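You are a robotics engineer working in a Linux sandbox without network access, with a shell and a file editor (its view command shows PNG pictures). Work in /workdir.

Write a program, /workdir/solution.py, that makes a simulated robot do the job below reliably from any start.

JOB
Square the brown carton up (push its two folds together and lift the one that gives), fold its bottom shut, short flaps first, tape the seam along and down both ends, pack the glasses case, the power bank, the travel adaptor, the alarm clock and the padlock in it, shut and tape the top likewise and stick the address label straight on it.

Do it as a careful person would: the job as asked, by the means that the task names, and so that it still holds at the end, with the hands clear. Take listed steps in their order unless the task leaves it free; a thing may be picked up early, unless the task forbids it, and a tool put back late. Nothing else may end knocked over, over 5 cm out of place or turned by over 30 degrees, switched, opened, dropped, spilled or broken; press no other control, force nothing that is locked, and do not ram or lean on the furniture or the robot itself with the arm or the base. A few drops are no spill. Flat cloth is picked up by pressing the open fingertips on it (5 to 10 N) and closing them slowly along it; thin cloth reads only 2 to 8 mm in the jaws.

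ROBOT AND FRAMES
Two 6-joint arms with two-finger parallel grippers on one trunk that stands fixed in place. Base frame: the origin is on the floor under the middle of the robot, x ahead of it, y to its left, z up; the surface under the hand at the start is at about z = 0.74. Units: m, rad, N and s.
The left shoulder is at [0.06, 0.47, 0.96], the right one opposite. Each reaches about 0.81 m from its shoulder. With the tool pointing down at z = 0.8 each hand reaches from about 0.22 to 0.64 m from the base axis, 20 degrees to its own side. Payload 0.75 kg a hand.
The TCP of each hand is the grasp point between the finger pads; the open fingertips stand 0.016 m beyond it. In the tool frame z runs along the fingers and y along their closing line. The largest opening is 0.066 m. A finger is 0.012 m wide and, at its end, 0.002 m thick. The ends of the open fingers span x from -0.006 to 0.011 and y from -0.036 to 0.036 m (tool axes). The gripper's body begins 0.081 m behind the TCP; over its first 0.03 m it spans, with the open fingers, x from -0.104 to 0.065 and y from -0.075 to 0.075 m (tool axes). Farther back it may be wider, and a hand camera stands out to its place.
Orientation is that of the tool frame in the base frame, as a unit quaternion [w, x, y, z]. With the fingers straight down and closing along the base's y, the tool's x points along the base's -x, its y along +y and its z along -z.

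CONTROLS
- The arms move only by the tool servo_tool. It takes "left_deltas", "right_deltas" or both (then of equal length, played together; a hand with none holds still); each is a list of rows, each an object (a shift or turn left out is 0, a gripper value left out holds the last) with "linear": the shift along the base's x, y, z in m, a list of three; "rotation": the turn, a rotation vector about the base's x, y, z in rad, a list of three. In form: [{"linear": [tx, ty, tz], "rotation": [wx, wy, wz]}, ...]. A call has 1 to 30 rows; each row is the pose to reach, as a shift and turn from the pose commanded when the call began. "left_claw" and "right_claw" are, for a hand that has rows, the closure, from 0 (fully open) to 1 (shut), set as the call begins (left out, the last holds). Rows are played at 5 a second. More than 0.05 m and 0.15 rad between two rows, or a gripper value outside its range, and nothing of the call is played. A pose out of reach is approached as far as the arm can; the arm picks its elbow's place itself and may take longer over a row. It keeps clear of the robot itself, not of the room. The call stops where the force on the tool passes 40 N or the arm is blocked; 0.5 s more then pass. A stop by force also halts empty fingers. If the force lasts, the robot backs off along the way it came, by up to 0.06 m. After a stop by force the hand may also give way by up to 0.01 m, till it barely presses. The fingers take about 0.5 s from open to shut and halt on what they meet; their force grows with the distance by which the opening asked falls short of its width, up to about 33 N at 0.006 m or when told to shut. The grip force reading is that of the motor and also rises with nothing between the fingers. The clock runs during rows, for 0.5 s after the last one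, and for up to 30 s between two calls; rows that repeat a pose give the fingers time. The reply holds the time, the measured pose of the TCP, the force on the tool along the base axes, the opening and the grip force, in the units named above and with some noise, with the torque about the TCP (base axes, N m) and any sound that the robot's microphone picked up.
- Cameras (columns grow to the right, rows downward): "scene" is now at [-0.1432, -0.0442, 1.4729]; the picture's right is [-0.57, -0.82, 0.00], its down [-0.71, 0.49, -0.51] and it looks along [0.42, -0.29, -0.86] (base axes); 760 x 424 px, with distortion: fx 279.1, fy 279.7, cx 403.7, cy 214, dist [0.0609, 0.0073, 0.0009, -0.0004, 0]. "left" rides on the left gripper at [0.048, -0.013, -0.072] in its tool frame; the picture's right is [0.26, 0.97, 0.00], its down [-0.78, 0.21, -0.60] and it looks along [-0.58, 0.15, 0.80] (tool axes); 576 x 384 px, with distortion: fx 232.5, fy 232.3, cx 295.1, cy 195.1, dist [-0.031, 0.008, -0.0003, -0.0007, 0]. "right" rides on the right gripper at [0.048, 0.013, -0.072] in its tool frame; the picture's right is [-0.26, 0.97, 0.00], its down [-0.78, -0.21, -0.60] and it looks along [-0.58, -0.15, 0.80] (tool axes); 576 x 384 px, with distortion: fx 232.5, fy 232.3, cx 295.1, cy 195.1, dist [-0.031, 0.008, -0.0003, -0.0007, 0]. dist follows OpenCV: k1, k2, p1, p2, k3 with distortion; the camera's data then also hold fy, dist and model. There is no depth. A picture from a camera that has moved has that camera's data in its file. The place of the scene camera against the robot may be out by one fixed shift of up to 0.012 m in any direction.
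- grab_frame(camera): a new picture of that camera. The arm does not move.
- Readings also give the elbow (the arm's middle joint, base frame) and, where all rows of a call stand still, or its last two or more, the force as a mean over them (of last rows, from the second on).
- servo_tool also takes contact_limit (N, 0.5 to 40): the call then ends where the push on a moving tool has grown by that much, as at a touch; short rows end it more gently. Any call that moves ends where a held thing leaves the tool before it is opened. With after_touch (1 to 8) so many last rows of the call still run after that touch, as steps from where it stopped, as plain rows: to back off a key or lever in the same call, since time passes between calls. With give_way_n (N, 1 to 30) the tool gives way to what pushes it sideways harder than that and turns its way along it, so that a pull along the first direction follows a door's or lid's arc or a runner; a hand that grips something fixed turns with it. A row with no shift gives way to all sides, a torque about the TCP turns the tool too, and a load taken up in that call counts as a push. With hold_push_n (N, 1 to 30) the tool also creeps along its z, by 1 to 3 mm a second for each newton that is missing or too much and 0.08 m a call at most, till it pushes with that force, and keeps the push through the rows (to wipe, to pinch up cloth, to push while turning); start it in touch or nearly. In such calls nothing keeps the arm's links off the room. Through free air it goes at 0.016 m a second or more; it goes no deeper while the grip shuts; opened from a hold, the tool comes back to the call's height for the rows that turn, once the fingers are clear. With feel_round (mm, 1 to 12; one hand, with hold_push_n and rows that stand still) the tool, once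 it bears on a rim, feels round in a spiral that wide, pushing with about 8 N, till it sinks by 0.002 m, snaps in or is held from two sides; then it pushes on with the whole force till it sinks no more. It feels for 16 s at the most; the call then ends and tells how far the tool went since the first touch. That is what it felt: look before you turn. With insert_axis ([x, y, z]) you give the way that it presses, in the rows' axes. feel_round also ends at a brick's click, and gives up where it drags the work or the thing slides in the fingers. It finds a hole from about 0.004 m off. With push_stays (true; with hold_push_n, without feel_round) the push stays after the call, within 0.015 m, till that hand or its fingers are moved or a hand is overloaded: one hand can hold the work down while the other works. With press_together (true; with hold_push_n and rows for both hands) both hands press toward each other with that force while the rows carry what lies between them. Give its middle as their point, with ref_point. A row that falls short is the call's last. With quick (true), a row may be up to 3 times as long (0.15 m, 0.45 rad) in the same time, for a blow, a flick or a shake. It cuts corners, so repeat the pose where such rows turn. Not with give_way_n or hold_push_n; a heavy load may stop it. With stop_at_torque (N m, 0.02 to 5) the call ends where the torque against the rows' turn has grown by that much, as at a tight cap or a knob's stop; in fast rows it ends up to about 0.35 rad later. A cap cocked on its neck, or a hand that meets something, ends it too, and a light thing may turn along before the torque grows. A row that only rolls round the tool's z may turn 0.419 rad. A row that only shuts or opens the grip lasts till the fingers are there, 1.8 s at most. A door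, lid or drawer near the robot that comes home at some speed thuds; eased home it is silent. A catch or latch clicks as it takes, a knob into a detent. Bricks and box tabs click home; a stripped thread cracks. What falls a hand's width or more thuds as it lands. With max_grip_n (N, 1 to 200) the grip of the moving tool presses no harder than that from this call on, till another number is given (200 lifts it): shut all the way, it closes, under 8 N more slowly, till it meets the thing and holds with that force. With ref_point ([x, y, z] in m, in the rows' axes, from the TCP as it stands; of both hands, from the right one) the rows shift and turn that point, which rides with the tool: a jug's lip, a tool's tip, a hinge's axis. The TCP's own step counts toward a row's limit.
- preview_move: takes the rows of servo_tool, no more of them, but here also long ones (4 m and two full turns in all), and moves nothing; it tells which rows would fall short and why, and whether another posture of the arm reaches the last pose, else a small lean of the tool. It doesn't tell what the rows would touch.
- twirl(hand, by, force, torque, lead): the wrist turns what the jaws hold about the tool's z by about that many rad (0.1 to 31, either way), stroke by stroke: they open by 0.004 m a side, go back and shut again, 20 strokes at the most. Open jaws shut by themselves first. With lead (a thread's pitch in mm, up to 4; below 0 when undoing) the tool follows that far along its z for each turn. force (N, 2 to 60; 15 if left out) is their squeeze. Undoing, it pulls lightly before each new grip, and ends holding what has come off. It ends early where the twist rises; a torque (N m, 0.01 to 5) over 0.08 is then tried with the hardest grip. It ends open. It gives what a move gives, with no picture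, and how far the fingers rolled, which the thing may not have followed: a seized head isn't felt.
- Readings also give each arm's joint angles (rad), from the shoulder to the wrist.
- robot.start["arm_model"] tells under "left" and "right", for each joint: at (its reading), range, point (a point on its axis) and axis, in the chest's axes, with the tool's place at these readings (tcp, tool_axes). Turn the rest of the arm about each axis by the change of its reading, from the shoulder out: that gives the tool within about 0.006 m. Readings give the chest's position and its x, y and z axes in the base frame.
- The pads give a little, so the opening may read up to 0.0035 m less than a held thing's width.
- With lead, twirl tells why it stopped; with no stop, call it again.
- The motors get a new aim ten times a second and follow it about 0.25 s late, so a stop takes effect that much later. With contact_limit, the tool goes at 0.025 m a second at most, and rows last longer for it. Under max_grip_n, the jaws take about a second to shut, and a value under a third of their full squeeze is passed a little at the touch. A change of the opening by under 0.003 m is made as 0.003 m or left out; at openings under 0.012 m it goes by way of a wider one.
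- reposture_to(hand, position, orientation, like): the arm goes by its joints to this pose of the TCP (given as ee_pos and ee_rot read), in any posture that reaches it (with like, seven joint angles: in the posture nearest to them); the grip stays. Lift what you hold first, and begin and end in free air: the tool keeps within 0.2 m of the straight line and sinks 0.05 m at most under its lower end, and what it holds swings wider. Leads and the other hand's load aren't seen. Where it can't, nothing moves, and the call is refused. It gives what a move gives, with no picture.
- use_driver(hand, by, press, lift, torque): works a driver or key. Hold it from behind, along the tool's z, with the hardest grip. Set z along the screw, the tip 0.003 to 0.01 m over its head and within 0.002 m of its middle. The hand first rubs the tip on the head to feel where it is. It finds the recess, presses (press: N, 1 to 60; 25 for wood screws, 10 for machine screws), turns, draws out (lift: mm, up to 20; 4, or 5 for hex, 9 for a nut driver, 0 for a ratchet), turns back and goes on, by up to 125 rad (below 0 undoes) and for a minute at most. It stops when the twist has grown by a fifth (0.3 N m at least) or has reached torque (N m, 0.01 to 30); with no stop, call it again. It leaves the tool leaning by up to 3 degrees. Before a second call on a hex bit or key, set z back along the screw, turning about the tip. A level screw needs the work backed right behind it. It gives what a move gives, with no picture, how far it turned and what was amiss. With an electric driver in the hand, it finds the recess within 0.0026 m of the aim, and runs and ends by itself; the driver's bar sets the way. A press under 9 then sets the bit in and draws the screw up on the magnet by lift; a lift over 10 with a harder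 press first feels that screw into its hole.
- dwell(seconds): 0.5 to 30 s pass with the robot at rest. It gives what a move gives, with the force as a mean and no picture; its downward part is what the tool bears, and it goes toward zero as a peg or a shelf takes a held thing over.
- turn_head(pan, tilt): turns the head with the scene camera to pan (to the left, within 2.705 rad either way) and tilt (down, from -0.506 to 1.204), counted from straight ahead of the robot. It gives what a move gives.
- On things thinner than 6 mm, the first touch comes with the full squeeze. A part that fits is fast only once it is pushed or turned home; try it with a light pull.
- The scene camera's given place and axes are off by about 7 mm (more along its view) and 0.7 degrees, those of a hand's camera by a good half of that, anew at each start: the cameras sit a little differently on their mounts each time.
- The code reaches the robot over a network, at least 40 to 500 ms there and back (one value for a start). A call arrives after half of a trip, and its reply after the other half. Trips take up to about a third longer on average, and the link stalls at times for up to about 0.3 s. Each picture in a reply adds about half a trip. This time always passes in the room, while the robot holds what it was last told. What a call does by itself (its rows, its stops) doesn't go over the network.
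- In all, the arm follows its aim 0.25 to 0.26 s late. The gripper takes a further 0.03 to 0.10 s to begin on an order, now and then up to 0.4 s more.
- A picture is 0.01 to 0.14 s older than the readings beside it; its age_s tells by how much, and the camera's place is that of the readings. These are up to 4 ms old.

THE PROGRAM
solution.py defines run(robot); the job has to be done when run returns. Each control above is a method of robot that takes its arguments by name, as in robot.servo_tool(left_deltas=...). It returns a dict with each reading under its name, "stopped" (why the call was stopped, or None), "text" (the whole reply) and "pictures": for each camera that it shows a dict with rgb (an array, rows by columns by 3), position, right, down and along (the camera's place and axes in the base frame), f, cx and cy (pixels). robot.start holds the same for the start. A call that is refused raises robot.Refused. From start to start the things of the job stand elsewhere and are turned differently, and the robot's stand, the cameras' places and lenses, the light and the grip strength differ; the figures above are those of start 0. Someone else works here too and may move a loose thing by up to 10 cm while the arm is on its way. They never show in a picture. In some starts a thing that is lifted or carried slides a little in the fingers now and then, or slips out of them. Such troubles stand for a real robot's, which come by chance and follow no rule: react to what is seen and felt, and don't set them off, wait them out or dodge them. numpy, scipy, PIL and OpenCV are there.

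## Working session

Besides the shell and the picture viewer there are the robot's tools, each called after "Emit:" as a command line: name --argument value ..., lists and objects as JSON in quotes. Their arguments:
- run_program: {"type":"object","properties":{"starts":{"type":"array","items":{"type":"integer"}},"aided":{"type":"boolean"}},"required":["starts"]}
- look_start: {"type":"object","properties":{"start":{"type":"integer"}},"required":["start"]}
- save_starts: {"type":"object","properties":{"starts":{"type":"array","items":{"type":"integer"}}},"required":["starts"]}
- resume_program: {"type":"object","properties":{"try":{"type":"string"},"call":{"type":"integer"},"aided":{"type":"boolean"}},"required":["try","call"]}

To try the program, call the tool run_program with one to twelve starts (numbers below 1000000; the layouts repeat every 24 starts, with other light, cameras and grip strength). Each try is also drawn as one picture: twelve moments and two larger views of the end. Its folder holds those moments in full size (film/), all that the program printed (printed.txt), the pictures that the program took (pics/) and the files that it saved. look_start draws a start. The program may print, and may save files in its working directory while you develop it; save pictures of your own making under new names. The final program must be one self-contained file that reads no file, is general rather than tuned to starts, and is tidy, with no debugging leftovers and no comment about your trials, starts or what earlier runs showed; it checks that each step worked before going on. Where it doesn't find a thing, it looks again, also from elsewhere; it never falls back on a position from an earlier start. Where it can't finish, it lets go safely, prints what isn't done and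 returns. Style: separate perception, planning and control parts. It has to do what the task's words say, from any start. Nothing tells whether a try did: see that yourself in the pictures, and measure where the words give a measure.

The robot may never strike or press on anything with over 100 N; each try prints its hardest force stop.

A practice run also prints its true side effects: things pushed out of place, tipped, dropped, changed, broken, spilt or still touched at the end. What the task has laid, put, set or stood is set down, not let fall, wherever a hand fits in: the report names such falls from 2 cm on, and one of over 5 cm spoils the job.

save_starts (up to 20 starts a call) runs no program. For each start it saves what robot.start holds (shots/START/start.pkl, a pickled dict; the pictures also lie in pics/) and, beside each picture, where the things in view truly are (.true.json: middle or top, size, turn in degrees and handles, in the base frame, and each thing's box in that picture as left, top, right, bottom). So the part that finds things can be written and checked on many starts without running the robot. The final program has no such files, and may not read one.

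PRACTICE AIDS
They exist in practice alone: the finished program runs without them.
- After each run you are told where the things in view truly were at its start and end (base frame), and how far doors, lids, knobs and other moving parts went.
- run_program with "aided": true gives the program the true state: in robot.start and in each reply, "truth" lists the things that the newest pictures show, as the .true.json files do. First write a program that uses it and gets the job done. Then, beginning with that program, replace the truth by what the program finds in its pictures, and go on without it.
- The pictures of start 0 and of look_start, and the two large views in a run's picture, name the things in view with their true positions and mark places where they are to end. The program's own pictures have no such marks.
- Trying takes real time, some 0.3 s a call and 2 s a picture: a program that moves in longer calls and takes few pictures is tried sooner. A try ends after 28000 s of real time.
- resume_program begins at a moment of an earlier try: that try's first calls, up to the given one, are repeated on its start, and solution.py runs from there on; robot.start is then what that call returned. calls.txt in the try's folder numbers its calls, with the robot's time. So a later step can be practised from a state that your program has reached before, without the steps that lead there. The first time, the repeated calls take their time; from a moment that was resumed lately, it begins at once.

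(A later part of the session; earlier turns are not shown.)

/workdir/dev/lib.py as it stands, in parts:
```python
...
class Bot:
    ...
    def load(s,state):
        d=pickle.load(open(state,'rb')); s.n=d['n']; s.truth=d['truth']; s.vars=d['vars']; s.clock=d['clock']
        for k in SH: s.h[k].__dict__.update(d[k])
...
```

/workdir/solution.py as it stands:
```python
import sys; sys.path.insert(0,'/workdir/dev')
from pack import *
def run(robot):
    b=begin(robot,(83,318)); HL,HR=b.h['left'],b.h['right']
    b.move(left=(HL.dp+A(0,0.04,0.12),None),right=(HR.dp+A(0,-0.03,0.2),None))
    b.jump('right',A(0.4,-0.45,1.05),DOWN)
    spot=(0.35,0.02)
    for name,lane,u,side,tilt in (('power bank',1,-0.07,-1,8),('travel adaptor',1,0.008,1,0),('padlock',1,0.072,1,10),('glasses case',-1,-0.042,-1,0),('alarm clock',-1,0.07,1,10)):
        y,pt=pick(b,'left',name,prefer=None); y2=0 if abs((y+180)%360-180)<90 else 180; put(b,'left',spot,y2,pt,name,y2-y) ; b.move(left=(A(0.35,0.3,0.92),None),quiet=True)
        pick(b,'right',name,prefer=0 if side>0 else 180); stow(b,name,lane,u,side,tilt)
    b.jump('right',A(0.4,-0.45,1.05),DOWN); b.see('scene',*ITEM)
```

View /workdir/tmp/v.png

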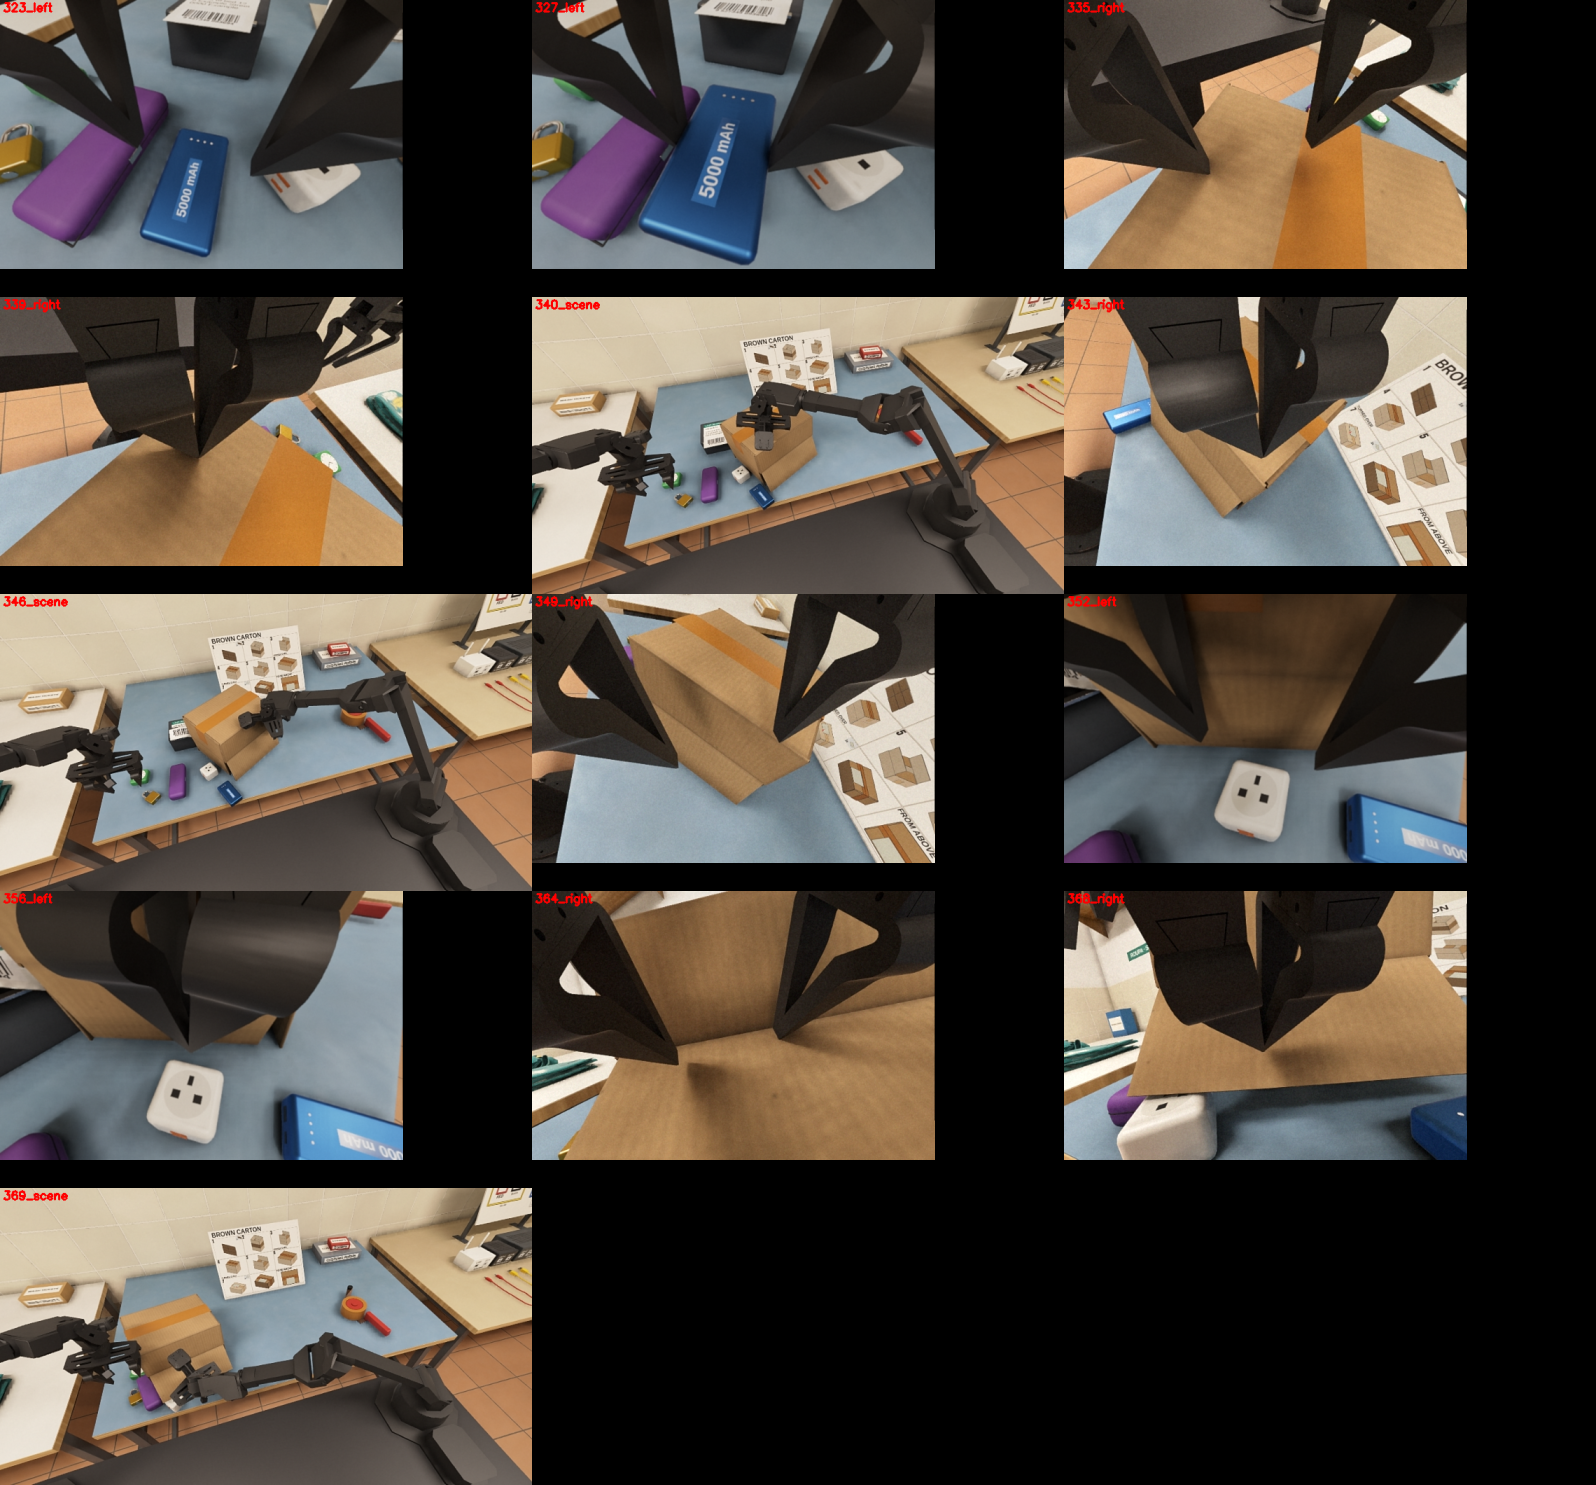

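```bash
cd /workdir
cat dev/layouts.py; python3 - <<'E'
import json,glob,pickle
for s in range(24):
    T={}
    for f in sorted(glob.glob(f'shots/{s}/pics/*.true.json')):
        d=json.load(open(f)); d=d if isinstance(d,list) else d.get('things',d)
        for t in d: T[t['name']]=t
    def g(n):
        t=T.get(n); return '      --      ' if not t else f"{t['centre'][0]:.2f},{t['centre'][1]:5.2f},{t['yaw']:4.0f}"
    st=pickle.load(open(f'shots/{s}/start.pkl','rb'))
    print(s,'C',g('brown carton'),'L',g('address label'),'G',g('red tape gun'),'|',' '.join(g(n)[:10] for n in('glasses case','power bank','travel adaptor','alarm clock','padlock')),st.get('head pan, tilt'))
E
```

```text
import sys; sys.path.insert(0,'/workdir/dev'); sys.path.insert(0,'/workdir/tmp')
from lib import *; from mont import montage
import glob
ims=[]
for n in range(24):
    st=pickle.load(open(f'/workdir/shots/{n}/start.pkl','rb')); pic=st['pictures']['scene']
    im=planeview(pic,A(0.85,0.5,0.74),A(0,-1,0),A(-1,0,0),(0,1.4),(0,0.7),0.0036,0)
    T={}
    for f in glob.glob(f'/workdir/shots/{n}/pics/*.true.json'):
        for t in json.load(open(f))['things']: T[t['name']]=t
    px=lambda p:(int((0.5-p[1])/0.0036),int((0.85-p[0])/0.0036))
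    for k,t in T.items():
        if 'size' in t and 'centre' in t:
            c=A(*t['centre']); R=Rz(D(t['yaw'])); sx,sy=t['size'][0]/2,t['size'][1]/2; q=[(-sx,-sy),(sx,-sy),(sx,sy),(-sx,sy)]
            if k=='brown carton': q=[(-.124,-.146),(.315,-.146),(.315,.146),(-.124,.146)]
            cv2.polylines(im,[np.array([px(c+R@A(a,b,0)) for a,b in q])],True,(0,0,255) if 'feeder' in k else (0,255,255),1)
    cv2.line(im,px((0.85,0)),px((0.15,0)),(0,255,0),1); cv2.line(im,px((0.45,0.5)),px((0.45,-0.9)),(0,255,0),1)
    cv2.putText(im,str(n),(3,16),0,0.6,(0,0,255),2); ims.append(im)
cv2.imwrite('/workdir/tmp/v.png',montage(ims,4))
0 C 0.46,-0.35, -74 L 0.55, 0.01,-107 G       --       | 0.35, 0.03 0.39,-0.08 0.29,-0.17 0.41,-0.17 0.58,-0.14 [-0.606, 1.037]
1 C 0.37,-0.37, -69 L 0.54,-0.05, -84 G       --       | 0.41, 0.09 0.28,-0.10 0.31,-0.19 0.45,-0.07 0.61,-0.27 [-0.293, 0.796]
2 C       --       L 0.60, 0.05,-122 G       --       | 0.47, 0.09 0.36, 0.02 0.36,-0.11 0.49,-0.14 0.64,-0.13 [-0.127, 0.724]
3 C       --       L 0.62,-0.12, -98 G       --       | 0.44,-0.01 0.38, 0.08 0.42,-0.10 0.51,-0.12 0.60, 0.05 [-0.115, 0.927]
4 C       --       L 0.57, 0.02, -87 G       --       | 0.39, 0.14 0.34,-0.13 0.59, 0.14 0.60,-0.12 0.47,-0.10 [-0.271, 0.976]
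5 C       --       L 0.56,-0.02, -75 G       --       | 0.39, 0.14 0.43,-0.06 0.26,-0.17 0.34,-0.15 0.57,-0.17 [-0.316, 0.93]
6 C       --       L 0.63, 0.05, -68 G       --       | 0.42, 0.25 0.37, 0.08 0.32,-0.05 0.47, 0.04 0.55, 0.21 [0.119, 0.846]
7 C       --       L 0.64, 0.10, -65 G       --       | 0.43, 0.22 0.39, 0.07 0.41,-0.09 0.52, 0.02 0.63,-0.10 [-0.192, 1.061]
8 C 0.41,-0.21, -87 L 0.51, 0.20, -89 G       --       | 0.40, 0.16 0.50, 0.09 0.34, 0.02 0.46,-0.02 0.55,-0.01 [-0.319, 0.976]
9 C       --       L 0.65, 0.11,-121 G       --       | 0.42, 0.10 0.43, 0.01 0.36,-0.07 0.46, 0.23 0.54, 0.02 [0.106, 0.78]
10 C       --       L 0.63, 0.07, -90 G       --       | 0.42, 0.18 0.39,-0.05 0.52, 0.04 0.49,-0.06 0.43, 0.07 [0.021, 1.005]
11 C       --       L 0.63, 0.21, -97 G       --       | 0.59, 0.32 0.50, 0.21 0.45, 0.11 0.45, 0.34 0.58, 0.04 [0.18, 0.721]
12 C       --       L 0.62,-0.07, -81 G       --       | 0.40, 0.00 0.51,-0.13 0.41,-0.12 0.63, 0.09 0.41, 0.13 [-0.19, 0.97]
13 C 0.45,-0.29, -69 L 0.56, 0.01, -88 G       --       | 0.42, 0.05 0.45, 0.20 0.29,-0.06 0.40,-0.09 0.60,-0.11 [0.129, 0.848]
14 C 0.50,-0.14, -90 L 0.63, 0.17, -90 G       --       | 0.44, 0.21 0.43, 0.13 0.56, 0.03 0.49, 0.04 0.41, 0.31 [0.005, 0.801]
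15 C 0.45,-0.29, -90 L 0.58, 0.02, -90 G       --       | 0.39, 0.06 0.44,-0.02 0.40, 0.16 0.44,-0.11 0.61,-0.15 [-0.099, 0.853]
16 C 0.51,-0.24, -83 L 0.65, 0.09, -86 G       --       | 0.43, 0.17 0.38, 0.02 0.36,-0.08 0.49,-0.03 0.55, 0.07 [-0.077, 0.902]
17 C       --       L 0.63, 0.07, -90 G       --       | 0.39, 0.16 0.43, 0.03 0.52, 0.08 0.51,-0.06 0.54, 0.19 [0.002, 0.737]
18 C 0.53,-0.27, -86 L 0.53, 0.06, -91 G       --       | 0.39, 0.21 0.37, 0.02 0.40,-0.06 0.51,-0.08 0.60,-0.08 [0.12, 0.838]
19 C 0.50,-0.28, -83 L 0.56, 0.03, -77 G       --       | 0.42, 0.18 0.33,-0.01 0.35,-0.11 0.46,-0.09 0.62,-0.10 [-0.284, 0.993]
20 C       --       L 0.66, 0.11,-120 G       --       | 0.44, 0.10 0.42, 0.21 0.36,-0.06 0.51,-0.05 0.60,-0.05 [-0.41, 0.817]
21 C 0.45,-0.29, -90 L 0.58, 0.02, -90 G       --       | 0.33,-0.09 0.32,-0.00 0.46,-0.01 0.46,-0.13 0.58,-0.12 [-0.459, 0.929]
22 C 0.41,-0.28, -94 L 0.59, 0.00, -98 G       --       | 0.38, 0.08 0.41,-0.03 0.31,-0.07 0.58,-0.13 0.50, 0.08 [-0.461, 1.014]
23 C       --       L 0.62,-0.05, -81 G       --       | 0.41, 0.13 0.37, 0.01 0.52,-0.12 0.40,-0.12 0.31,-0.08 [-0.014, 0.831]
```

```bash
cd /workdir && python3 dev/layouts.py; ls tmp | head -50
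```

```text
006_start14.pkl
006_start38.pkl
an.py
an2.py
an3.py
an4.py
comp.py
comp2.py
dry
f1.py
f2.pkl
f2.py
f3.py
m1.png
m2.png
mont.py
v.png
```

```bash
cd /workdir && cat dev/calib0.py dev/calib3.py dev/fing.py; cat dev/exp_sq.py dev/exp_stand4.py
```

```text
import sys,glob; sys.path[:0]=['/workdir/dev','/workdir/tmp']
from lib import *; from mont import *
from scipy.optimize import least_squares
from scipy.spatial import ConvexHull
def bpoints(p,C):
    im=cv2.GaussianBlur(p['rgb'].astype(np.float32),(0,0),0.8); r,g,b=im[...,0],im[...,1],im[...,2]; s=r+g+b+1
    w=(r-b)/s
    card=(w>0.10)&(s>200)&(w<0.36); blue=(w<0.0)&(s>230)&(w>-0.2)
    n,lab,st,cen=cv2.connectedComponentsWithStats(card.astype(np.uint8))
    ys,xs=np.nonzero(card); P=onz(p,np.c_[xs,ys],0.75); ins=(np.abs(P[:,0]-C[0])<0.1)&(np.abs(P[:,1]-C[1]+0.0975)<0.18)
    cnt=np.bincount(lab[ys,xs][ins],minlength=n); keep=(cnt>0.3*st[:,4])&(cnt>100); keep[0]=False; card=keep[lab]
    v=cv2.GaussianBlur(r-b,(0,0),0.6); gx=cv2.Sobel(v,5,1,0);gy=cv2.Sobel(v,5,0,1)
    edge=card&~cv2.erode(card.astype(np.uint8),np.ones((3,3))).astype(bool)
    ys,xs=np.nonzero(edge); ys=ys[::2];xs=xs[::2]; N=-np.c_[gx[ys,xs],gy[ys,xs]]; N/=np.linalg.norm(N,axis=1,keepdims=True)+1e-9
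    t=np.arange(-5,7.01,0.25); U=(xs[:,None]+N[:,:1]*t).astype(np.float32); V=(ys[:,None]+N[:,1:]*t).astype(np.float32)
    prof=cv2.remap(v,U,V,cv2.INTER_LINEAR); ok=cv2.remap(blue.astype(np.uint8),U[:,-1:],V[:,-1:],cv2.INTER_NEAREST)[:,0]>0
    ok&=cv2.remap(card.astype(np.uint8),U[:,:1],V[:,:1],cv2.INTER_NEAREST)[:,0]>0
    mid=(prof[:,0]+prof[:,-1])/2; k=(prof>mid[:,None]).sum(1)-0.5; tt=t[0]+k*0.25
    E=(np.c_[xs,ys]+N*tt[:,None])[ok]
    dark=cv2.morphologyEx(s,cv2.MORPH_BLACKHAT,np.ones((13,13)))
    near=cv2.morphologyEx(card.astype(np.uint8),cv2.MORPH_CLOSE,np.ones((13,13))); near=cv2.erode(near,np.ones((9,9)))>0
    ys,xs=np.nonzero(near&(dark>0.35*cv2.dilate(s,np.ones((13,13))))); 
    return E,np.c_[xs,ys][::2].astype(float)
def norm_pts(p,uv):
    if len(uv)==0: return np.zeros((0,3))
    return rays(p,uv)@np.array([p['right'],p['down'],p['along']]).T
def model(C,g):
    # g: half depth, left end, right end
    d,l,r=g[:3]
    pts=[(sx*d,y,z) for sx in(-1,1) for y,z in [(l,0.7405),(l,0.747),(-0.07,0.7535),(r,0.7535),(r,0.747),(-0.125,0.7405)]]
    return np.array(pts)+A(C[0],C[1],0)
def resid(Rc,pc,En,Sn,C,g,f):
    M=(model(C,g)-pc)@Rc
    M=M/np.maximum(M[:,2:],0.01); H=ConvexHull(M[:,:2]).equations
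    r1=(En@H.T).max(1)*f
    d=Sn@Rc.T; P=pc+d*((0.7535-pc[2])/d[:,2])[:,None]
    r2=(P[:,1]-C[1]-g[3])/np.linalg.norm(P-pc,axis=1)*f*0.3
    return np.r_[r1,r2]
G0=A(0.146,0.125,-0.32,-0.07)
def load(run,C):
    out=[]
    for f in sorted(glob.glob(run+'/my/*.pkl')):
        d=pickle.load(open(f,'rb')); p=d['pic']; k=f.split('_')[-1][:-4]
        E,S=bpoints(p,C); Rc=np.array([p['right'],p['down'],p['along']]).T
        o=dict(k=k,p=p,E=E,S=S,En=norm_pts(p,E),Sn=norm_pts(p,S),Rc=Rc,pc=p['position'],h=d['hands'].get(k),f=f)
        x=np.zeros(6)
        for sc in (20,6,2,0.7):
            fun=lambda x: np.r_[resid(rv(x[:3])@Rc,o['pc']+x[3:],o['En'],o['Sn'],C,G0,p['f']),x[:3]/0.1*sc,x[3:]/0.02*sc]
            sol=least_squares(fun,x,loss='cauchy',f_scale=sc,x_scale=[1,1,1,.3,.3,.3]); x=sol.x
        r=fun(x)[:len(E)]; o['x']=x; o['in']=np.mean(np.abs(r)<1.5); o['cov']=np.sqrt(np.diag(np.linalg.inv(sol.jac.T@sol.jac)))
        out.append(o)
    return out
if __name__=='__main__':
    C=A(0.497,-0.145); 
    for run in ['runs/006_start14','runs/006_start38']:
        O=load(run,C); pickle.dump(O,open('tmp/'+run.split('/')[1]+'.pkl','wb'))
        if run.endswith('14'):
          for o in O[::2]: print(o['k'],len(o['E']),round(o['in'],2),np.degrees(o['x'][:3]).round(1),(o['x'][3:]*1000).round(0),np.degrees(o['cov'][:3]).round(2))
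from calib0 import *; import fing
C=A(0.497,-0.145)
def campose(o,dq,m):
    k=o['k']; q=o['h']['q']; p0,R0=fk(k,q); p1,R1=fk(k,q+dq)
    Rc=R1@rv(m[:3])@R0.T@o['Rc']; pc=p1+R1@(R0.T@(o['pc']-p0)+m[3:]); return Rc,pc
for run in ['006_start14','006_start38']:
    O=pickle.load(open(f'tmp/{run}.pkl','rb'))
    for k in ['right','left']:
        S=[o for o in O if o['k']==k and o['in']>0.75]
        F=[fing.obs(o['p'],o['h'].get('rp',o['h']['p']),o['h'].get('rR',o['h']['R']),0.066) for o in S[:3]]; ms=np.array([fing.fit1(f) for f in F])
        for o in S: o['g']=gtorque(k,o['h']['q']); o['En']=o['En'][::3]; o['Sn']=o['Sn'][::4]
        print(run,k,len(S),'finger fit',np.degrees(ms.mean(0)[:3]).round(2),(ms.mean(0)[3:]*1000).round(1),(ms.std(0)[3:]*1000).round(1))
        for mode in ['off','off+comp']:
            def fun(x,sc):
                r=[fing.res(f,x[6:12])*3 for f in F]
                for o in S:
                    dq=x[:6].copy()
                    if 'comp' in mode: dq+=x[12:18]*o['g']
                    Rc,pc=campose(o,dq,x[6:12]); r.append(resid(Rc,pc,o['En'],o['Sn'],C,G0+x[18:22],o['p']['f']))
                return np.r_[np.concatenate(r),sc*3*x/np.r_[[0.05]*6,[0.007]*3,[0.003]*3,[0.05]*6,[0.003]*4]]
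            x=np.zeros(22); x[6:12]=ms.mean(0)
            for sc in (8,2,1): x=least_squares(fun,x,args=(sc,),loss='cauchy',f_scale=sc,max_nfev=12).x
            r=fun(x,1)[150:-22]
            print(' ',mode,'med',np.median(np.abs(r)).round(2),'p90',np.percentile(np.abs(r),90).round(2),'off',np.degrees(x[:6]).round(2),'cam',np.degrees(x[6:9]).round(2),(x[9:12]*1000).round(1),'geo',G0+x[18:22])
            if 'comp' in mode: print('       comp deg/Nm',np.degrees(x[12:18]).round(2))
import sys; sys.path[:0]=['/workdir/dev','/workdir/tmp']
from lib import *; from mont import *
from scipy.optimize import least_squares
FING=[np.array(x) for x in ([[-0.0115,0.002,-0.02],[-0.0015,0.0006,0.016],[0.0086,0.0006,0.016],[0.0151,0.019,-0.02]],[[-0.0104,0.002,-0.02],[-0.0014,-0.0002,0.016],[0.0092,-0.0002,0.016],[0.0153,0.019,-0.02]])]
def pts(op,hs):
    P=[];T=[]
    for F,s in zip(FING,(-hs,hs)):
        F=(F+A(0,op/2,0))*A(1,s,1)
        for i,(f0,f1,n) in enumerate(((0.05,0.93,10),(0.25,0.75,5),(0.12,0.9,10))):
            P+=[F[i]+(F[i+1]-F[i])*f for f in np.linspace(f0,f1,n)]; T+=[unit(F[i+1]-F[i])*s]*n
    return np.array(P),np.array(T)
def cam(o,m):
    Q=rv(m[:3]); p=o['pic']; return dict(p,position=o['pc']+m[3:],right=Q@o['Rc'][:,0],down=Q@o['Rc'][:,1],along=Q@o['Rc'][:,2])
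def normals(o,m):
    c=cam(o,m); u=project(c,o['P']); t=project(c,o['P']+o['T']*1e-3)-u; t/=np.linalg.norm(t,axis=1,keepdims=True); return u,np.c_[t[:,1],-t[:,0]]
def match(o,m,rng):
    u,N=normals(o,m)
    s=np.arange(-rng-3,rng+3.01,0.25); X=(u[:,:1]+N[:,:1]*s).astype(np.float32); Y=(u[:,1:]+N[:,1:]*s).astype(np.float32)
    prof=cv2.remap(o['im'],X,Y,cv2.INTER_LINEAR); d=(prof[:,12:]-prof[:,:-12]); d=d[:,6:-6]; s=s[12:-12]
    k=d.argmax(1); mx=d.max(1); w=np.clip(d-0.6*mx[:,None],0,None)*(np.abs(np.arange(len(s))-k[:,None])<10)
    e=(w*s).sum(1)/(w.sum(1)+1e-6); o['E']=u+N*e[:,None]; o['N']=N; o['ok']=mx>30
def res(o,m): return ((project(cam(o,m),o['P'])-o['E'])*o['N']).sum(1)*o['ok']
def obs(pic,p,R,op):
    o=dict(pic=pic,pc=R.T@(pic['position']-p),Rc=R.T@np.array([pic['right'],pic['down'],pic['along']]).T,op=op,im=cv2.GaussianBlur(np.minimum(pic['rgb'].max(2),150).astype(np.float32),(0,0),0.8))
    o['P'],o['T']=pts(op,np.sign(o['pc'][1])); return o
SIG=A(*[D(0.3)]*3,*[0.0025]*3)
def fit1(o):
    m=np.zeros(6)
    for rng in (22,12,6,3):
        match(o,m,rng); m=least_squares(lambda m:np.r_[res(o,m),m/SIG*1.0],m,loss='cauchy',f_scale=rng/4,x_scale=SIG).x
    return m
if __name__=='__main__':
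    O=[]
    for n in range(24):
        st=pickle.load(open(f'/workdir/shots/{n}/start.pkl','rb'))
        for k in SH: O.append(dict(obs(st['pictures'][k],A(*st[k+'_ee_pos']),R_of(st[k+'_ee_rot']),0.066),k=k,n=n))
    M=np.array([fit1(o) for o in O]); r=np.array([res(o,m) for o,m in zip(O,M)]); print(np.percentile(np.abs(r),90,axis=1).round(1),np.mean([o['ok'] for o in O]))
    print(np.median(r,0).round(1)); M[:,:3]=np.degrees(M[:,:3]); M[:,3:]*=1000
    print('mean L',M[::2].mean(0),'R',M[1::2].mean(0)); print('std',M.std(0)); print(M[28:30])
import sys; sys.path.insert(0,'/workdir/dev')
from lib import *
def run(robot):
    b=begin(robot,(22,12)); HL,HR=b.h['left'],b.h['right']
    b.see('scene','adaptor'); b.see('left','adaptor')
    t=b.truth['travel adaptor']; 
    for p,R,q in ((A(*t['centre'])+Z*0.002,tool(t['yaw']+90,55),A(0.59,0.33,0.762)),(A(0.427,0.128,0.762),tool(3,80),A(0.36,0.26,0.763))):
        b.jump('left',p+Z*0.07,R); b.move(left=(p,R),v=0.06); b.grip('left',1,4)
        if q[0]<0.4: R2=tool(-87,80)
        else: R2=R
        r=b.move(left=[(p+Z*0.07,R),(q+Z*0.07,R2),(q,R2)],v=0.12)
        if r['stopped']: return
        b.grip('left',0,3); b.move(left=(q+Z*0.09,R2))
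        break
    c=A(0.497,-0.145,0.7435); U=A(0,1,0); W=A(1,0,0)
    RL=tool(-68,53,-90); RR=tool(90,85); eR=A(-0.006,0,0.016)
    b.grip('left',1)
    pr=c-U*0.318; RV=tool(90,90)
    b.jump('right',*at(pr+A(0,-0.008,0.08),RV,eR)); b.move(right=at(pr-U*0.008+Z*0.002,RV,eR),v=0.06)
    c=c+U*0.025; pl=c+U*0.1245-W*0.02+A(0,0,-0.0015); pr=c-U*0.318
    b.move(right=at(pr-U*0.003,RR,eR),v=0.04); b.see()
    b.jump('left',*at(pl+A(0,0.01,0.08),RL)); 
    b.move(left=at(pl+U*0.008,RL),v=0.06); b.see()
    HL.F=A(0,-18,-1); HR.F=A(0,18,0); b.rows({'left':[at(pl,RL)]*9,'right':[at(pr,RR,eR)]*9}); b.see()
    def R_(a):
        p=c-U*0.1215+0.1965*(-np.cos(D(a))*U+np.sin(D(a))*Z)-0.0065*Z
        return at(p,tool(90,85+15*np.clip((a-20)/40,0,1)),eR)
    def L_(a):
        f=np.clip((a-45)/45,0,1); return at(pl,tool(-68,53-10*f,-90))
    a0=2
    for a,F,V in ((8,18,0),(14,15,1),(25,10,1.5),(45,6,2),(70,4,3),(85,3,4)):
        HL.F=A(0,-F,-1); HR.F=A(0,F,-V); aa=np.linspace(a0,a,4)[1:]; a0=a
        b.move(left=[L_(x) for x in aa],right=[R_(x) for x in aa],v=0.05); b.see()
        if b.truth['brown carton left wall']['now']<4: return
import sys; sys.path.insert(0,'/workdir/dev')
from lib import *
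def run(robot):
    b=begin(robot,(31,89)); HL,HR=b.h['left'],b.h['right']
    c=A(0.498,-0.117,0.7435); Y=Rz(D(2)); U=Y[:,1]; W=Y[:,0]; a=95.7
    def wall(sg,a,s,out=0): a=D(a); return c+U*sg*0.1215+s*(-np.cos(a)*U+np.sin(a)*Z)+sg*(0.0035+out)*(np.sin(a)*U+np.cos(a)*Z)
    s=0.12; RL=Y@tool(-90,0,90); RR=Y@tool(90,0,0)
    m=c+Z*0.095; pl=wall(1,90,s)-m; pr=wall(-1,90,s)-m
    def both(t,z):
        Q=rv(U*D(t)); f=t/90; Yw=Rz(D(18*f)); p=A(m[0]-0.04*f,m[1]-0.05*f,z)
        return at(p+Yw@Q@pl,Yw@Q@RL),at(p+Yw@Q@pr,Yw@Q@RR),Yw@U
    T=((0,0.86),(25,0.905),(50,0.925),(75,0.912),(90,0.895),(90,0.883)); P=[both(*t) for t in T]
    b.rows({'left':[(HL.dp,HL.dR)]*3,'right':[(HR.dp,HR.dR)]*3},{'left':0,'right':0})
    b.jump('left',*at(wall(1,a,s,0.05),RL),then=[p[0] for p in P]); b.jump('right',*at(wall(-1,a,s,0.05),RR),then=[p[1] for p in P])
    b.move(left=at(wall(1,a,s,0.005),RL),right=at(wall(-1,a,s,0.005),RR),v=0.05); b.see()
    HL.F=-U*10+Z*0.6; HR.F=U*10+Z*0.6; b.rows({'left':[at(wall(1,90,s),RL)]*5,'right':[at(wall(-1,90,s),RR)]*5}); b.see()
    for l,r,U2 in P:
        HL.F=-U2*10+Z*0.6; HR.F=U2*10+Z*0.6; b.move(left=l,right=r,v=0.05); b.see()
    HL.F=HR.F=A(0,0,0)
    for i in range(2): b.move(left=(HL.dp+U2*0.02,None),right=(HR.dp-U2*0.02,None),v=0.03); b.see()
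```

```bash
cd /workdir && ls runs/031_start14 | head; for r in 026 028 031; do echo "== $r"; cat runs/${r}_start14/solution.py 2>/dev/null | head -40; done; python3 - <<'E'
import pickle
st=pickle.load(open('shots/14/start.pkl','rb'))
print({k:(v if k not in('pictures','arm_model','text') else '..') for k,v in st.items()})
print({k:(v if k!='rgb' else v.shape) for k,v in st['pictures']['left'].items()})
print({k:(v if k!='rgb' else v.shape) for k,v in st['pictures']['scene'].items()})
E
```

```text
calls.txt
film
film.png
log.txt
my
pics
printed.txt
solution.py
st
== 026
import sys; sys.path.insert(0,'/workdir/dev')
from lib import *
def run(robot):
    b=begin(robot,(25,54)); HL,HR=b.h['left'],b.h['right']
    c=A(0.497,-0.125,0.7435); U=A(0,1,0); W=A(1,0,0); eR=A(-0.006,0,0.016)
    pl=c+U*0.1295-W*0.02+A(0,0,-0.0015)
    def R_(a):
        p=c-U*0.1215+0.1965*(-np.cos(D(a))*U+np.sin(D(a))*Z)-0.0065*Z
        return at(p,tool(90,85+35*np.clip((a-20)/50,0,1)),eR)
    a0=45
    for a,F,V in ((60,6,4),(75,6,7)):
        HL.F=A(0,-F/2,-1); HR.F=A(0,F,-V); aa=np.linspace(a0,a,4)[1:]; a0=a
        b.move(left=at(pl,tool(-68,50,-90)),right=[R_(x) for x in aa],v=0.05); b.see()
    HL.F=A(0,0,0); b.move(left=(HL.dp+A(0,0.02,0.02),None),v=0.05); b.see()
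    b.move(left=(HL.dp+A(-0.05,0.15,0.15),None),v=0.15); b.see()
    for a,F,V in ((90,3,7),(105,1,6),(120,0,5),(140,0,4)):
        HR.F=A(0,F,-V); aa=np.linspace(a0,a,4)[1:]; a0=a
        b.move(right=[R_(x) for x in aa],v=0.05); b.see()
== 028
import sys; sys.path.insert(0,'/workdir/dev')
from lib import *
def run(robot):
    b=begin(robot,(26,58)); HL,HR=b.h['left'],b.h['right']
    c=A(0.497,-0.126,0.7435); U=A(0,1,0); W=A(1,0,0); eR=A(-0.006,0,0.016)
    def R_(a):
        p=c-U*0.1215+0.1965*(-np.cos(D(a))*U+np.sin(D(a))*Z)-0.0065*Z-U*0.12*np.tan(D(max(a-88,0)))
        return at(p,tool(90,np.interp(a,(20,70,90,130),(85,120,112,95))),eR)
    a0=75
    for a,F,V in ((90,4,4),(105,5,6),(120,3,7),(135,1,7),(110,2,4),(90,2,2),(60,1,0),(40,0,0),(25,0,0)):
        HL.F=A(0,-F,-1); HR.F=A(0,F,-V); aa=np.linspace(a0,a,4)[1:]; a0=a
        b.move(left=(HL.dp,None),right=[R_(x) for x in aa],v=0.05); b.see()
    HL.F=HR.F=A(0,0,0)
    b.move(left=(HL.dp+A(0,0.01,0.1),None),right=(HR.dp+A(0,-0.03,0.05),None),v=0.06); b.see()
== 031
import sys; sys.path.insert(0,'/workdir/dev')
from lib import *
def run(robot):
    b=begin(robot,(28,64)); HL,HR=b.h['left'],b.h['right']
    U=A(0,1,0); eR=A(-0.0015,0,0.016)
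    def R_(a,y): return at(A(0.497,y,0.7435+0.188*np.sin(D(a))-0.0035*np.cos(D(a))),tool(90,np.interp(a,(120,150),(100,70))),eR)
    HL.F=A(0,-3,0); HR.F=A(0,3,-5)
    b.move(left=(HL.dp,None),right=R_(133,-0.2),v=0.03); b.see()
    HL.F=A(0,0,0); HR.F=A(0,0,-6)
    b.move(left=(HL.dp+A(-0.01,0.04,0.01),None),right=R_(140,-0.2),v=0.03); b.see()
    b.move(left=(HL.dp+A(-0.05,0.15,0.15),None),v=0.15); b.see()
    for a in (155,168,176): b.move(right=R_(a,-0.2),v=0.04); b.see()
    b.wait(5); HR.F=A(0,0,-2)
    for a,y in ((160,-0.2),(140,-0.2),(120,-0.21),(100,-0.24)): b.move(right=R_(a,y),v=0.04); b.see()
    HR.F=A(0,0,0); b.move(right=(HR.dp+A(0,-0.05,0.0),None),v=0.04); b.see();  b.move(right=(HR.dp+A(0,-0.1,0.0),None),v=0.04); b.see()
{'stopped': None, 'text': '..', 'clock': 0.0, 'left_ee_pos': [0.3725, 0.1885, 1.0122], 'left_ee_rot': [-0.005, 0.002, 1.0, 0.005], 'left_wrist_force': [0.4, -0.2, 1.2], 'left_ft_torque': [0.03, 0.03, 0.0], 'left_opening': 0.066, 'left_gripper_force': 0.0, 'left_joint angles': [0.733, 0.225, 0.0, 1.436, 0.0, 1.496, 0.73], 'left_elbow': [0.1531, 0.386, 1.239], 'right_ee_pos': [0.2723, -0.0963, 1.0686], 'right_ee_rot': [-0.004, -0.002, 1.0, -0.006], 'right_wrist_force': [0.9, 0.1, 0.5], 'right_ft_torque': [-0.02, 0.01, 0.01], 'right_opening': 0.066, 'right_gripper_force': 0.0, 'right_joint angles': [1.054, 0.26, 0.0, 1.199, 0.0, 1.698, 1.051], 'right_elbow': [0.126, -0.353, 1.235], 'chest position': [-0.0, -0.0, 0.9602], 'chest axes': [[1.0, 0.0, 0.0], [0.0, 1.0, 0.0], [0.0, 0.0, 1.0]], 'head pan, tilt': [0.005, 0.801], 'pictures': '..', 'arm_model': '..'}
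{'position': array([0.3242, 0.1749, 1.0843]), 'right': array([-0.2528,  0.9674,  0.0134]), 'down': array([0.7829, 0.1964, 0.5903]), 'along': array([ 0.5685,  0.1597, -0.8071]), 'f': 232.5, 'cx': 295.1, 'cy': 195.1, 'fy': 232.3, 'dist': array([-0.031 ,  0.008 , -0.0003, -0.0007,  0.    ]), 'model': 'radial', 'age_s': 0.036, 'rgb': (384, 576, 3)}
{'position': array([-1.1240e-01,  5.0000e-04,  1.4933e+00]), 'right': array([ 0.0056, -1.    ,  0.    ]), 'down': array([-0.7178, -0.004 , -0.6962]), 'along': array([ 0.6962,  0.0039, -0.7179]), 'f': 336.5, 'cx': 403.7, 'cy': 214.0, 'fy': 337.2, 'dist': array([ 0.0609,  0.0073,  0.0009, -0.0004,  0.    ]), 'model': 'radial', 'age_s': 0.028, 'rgb': (424, 760, 3)}
```

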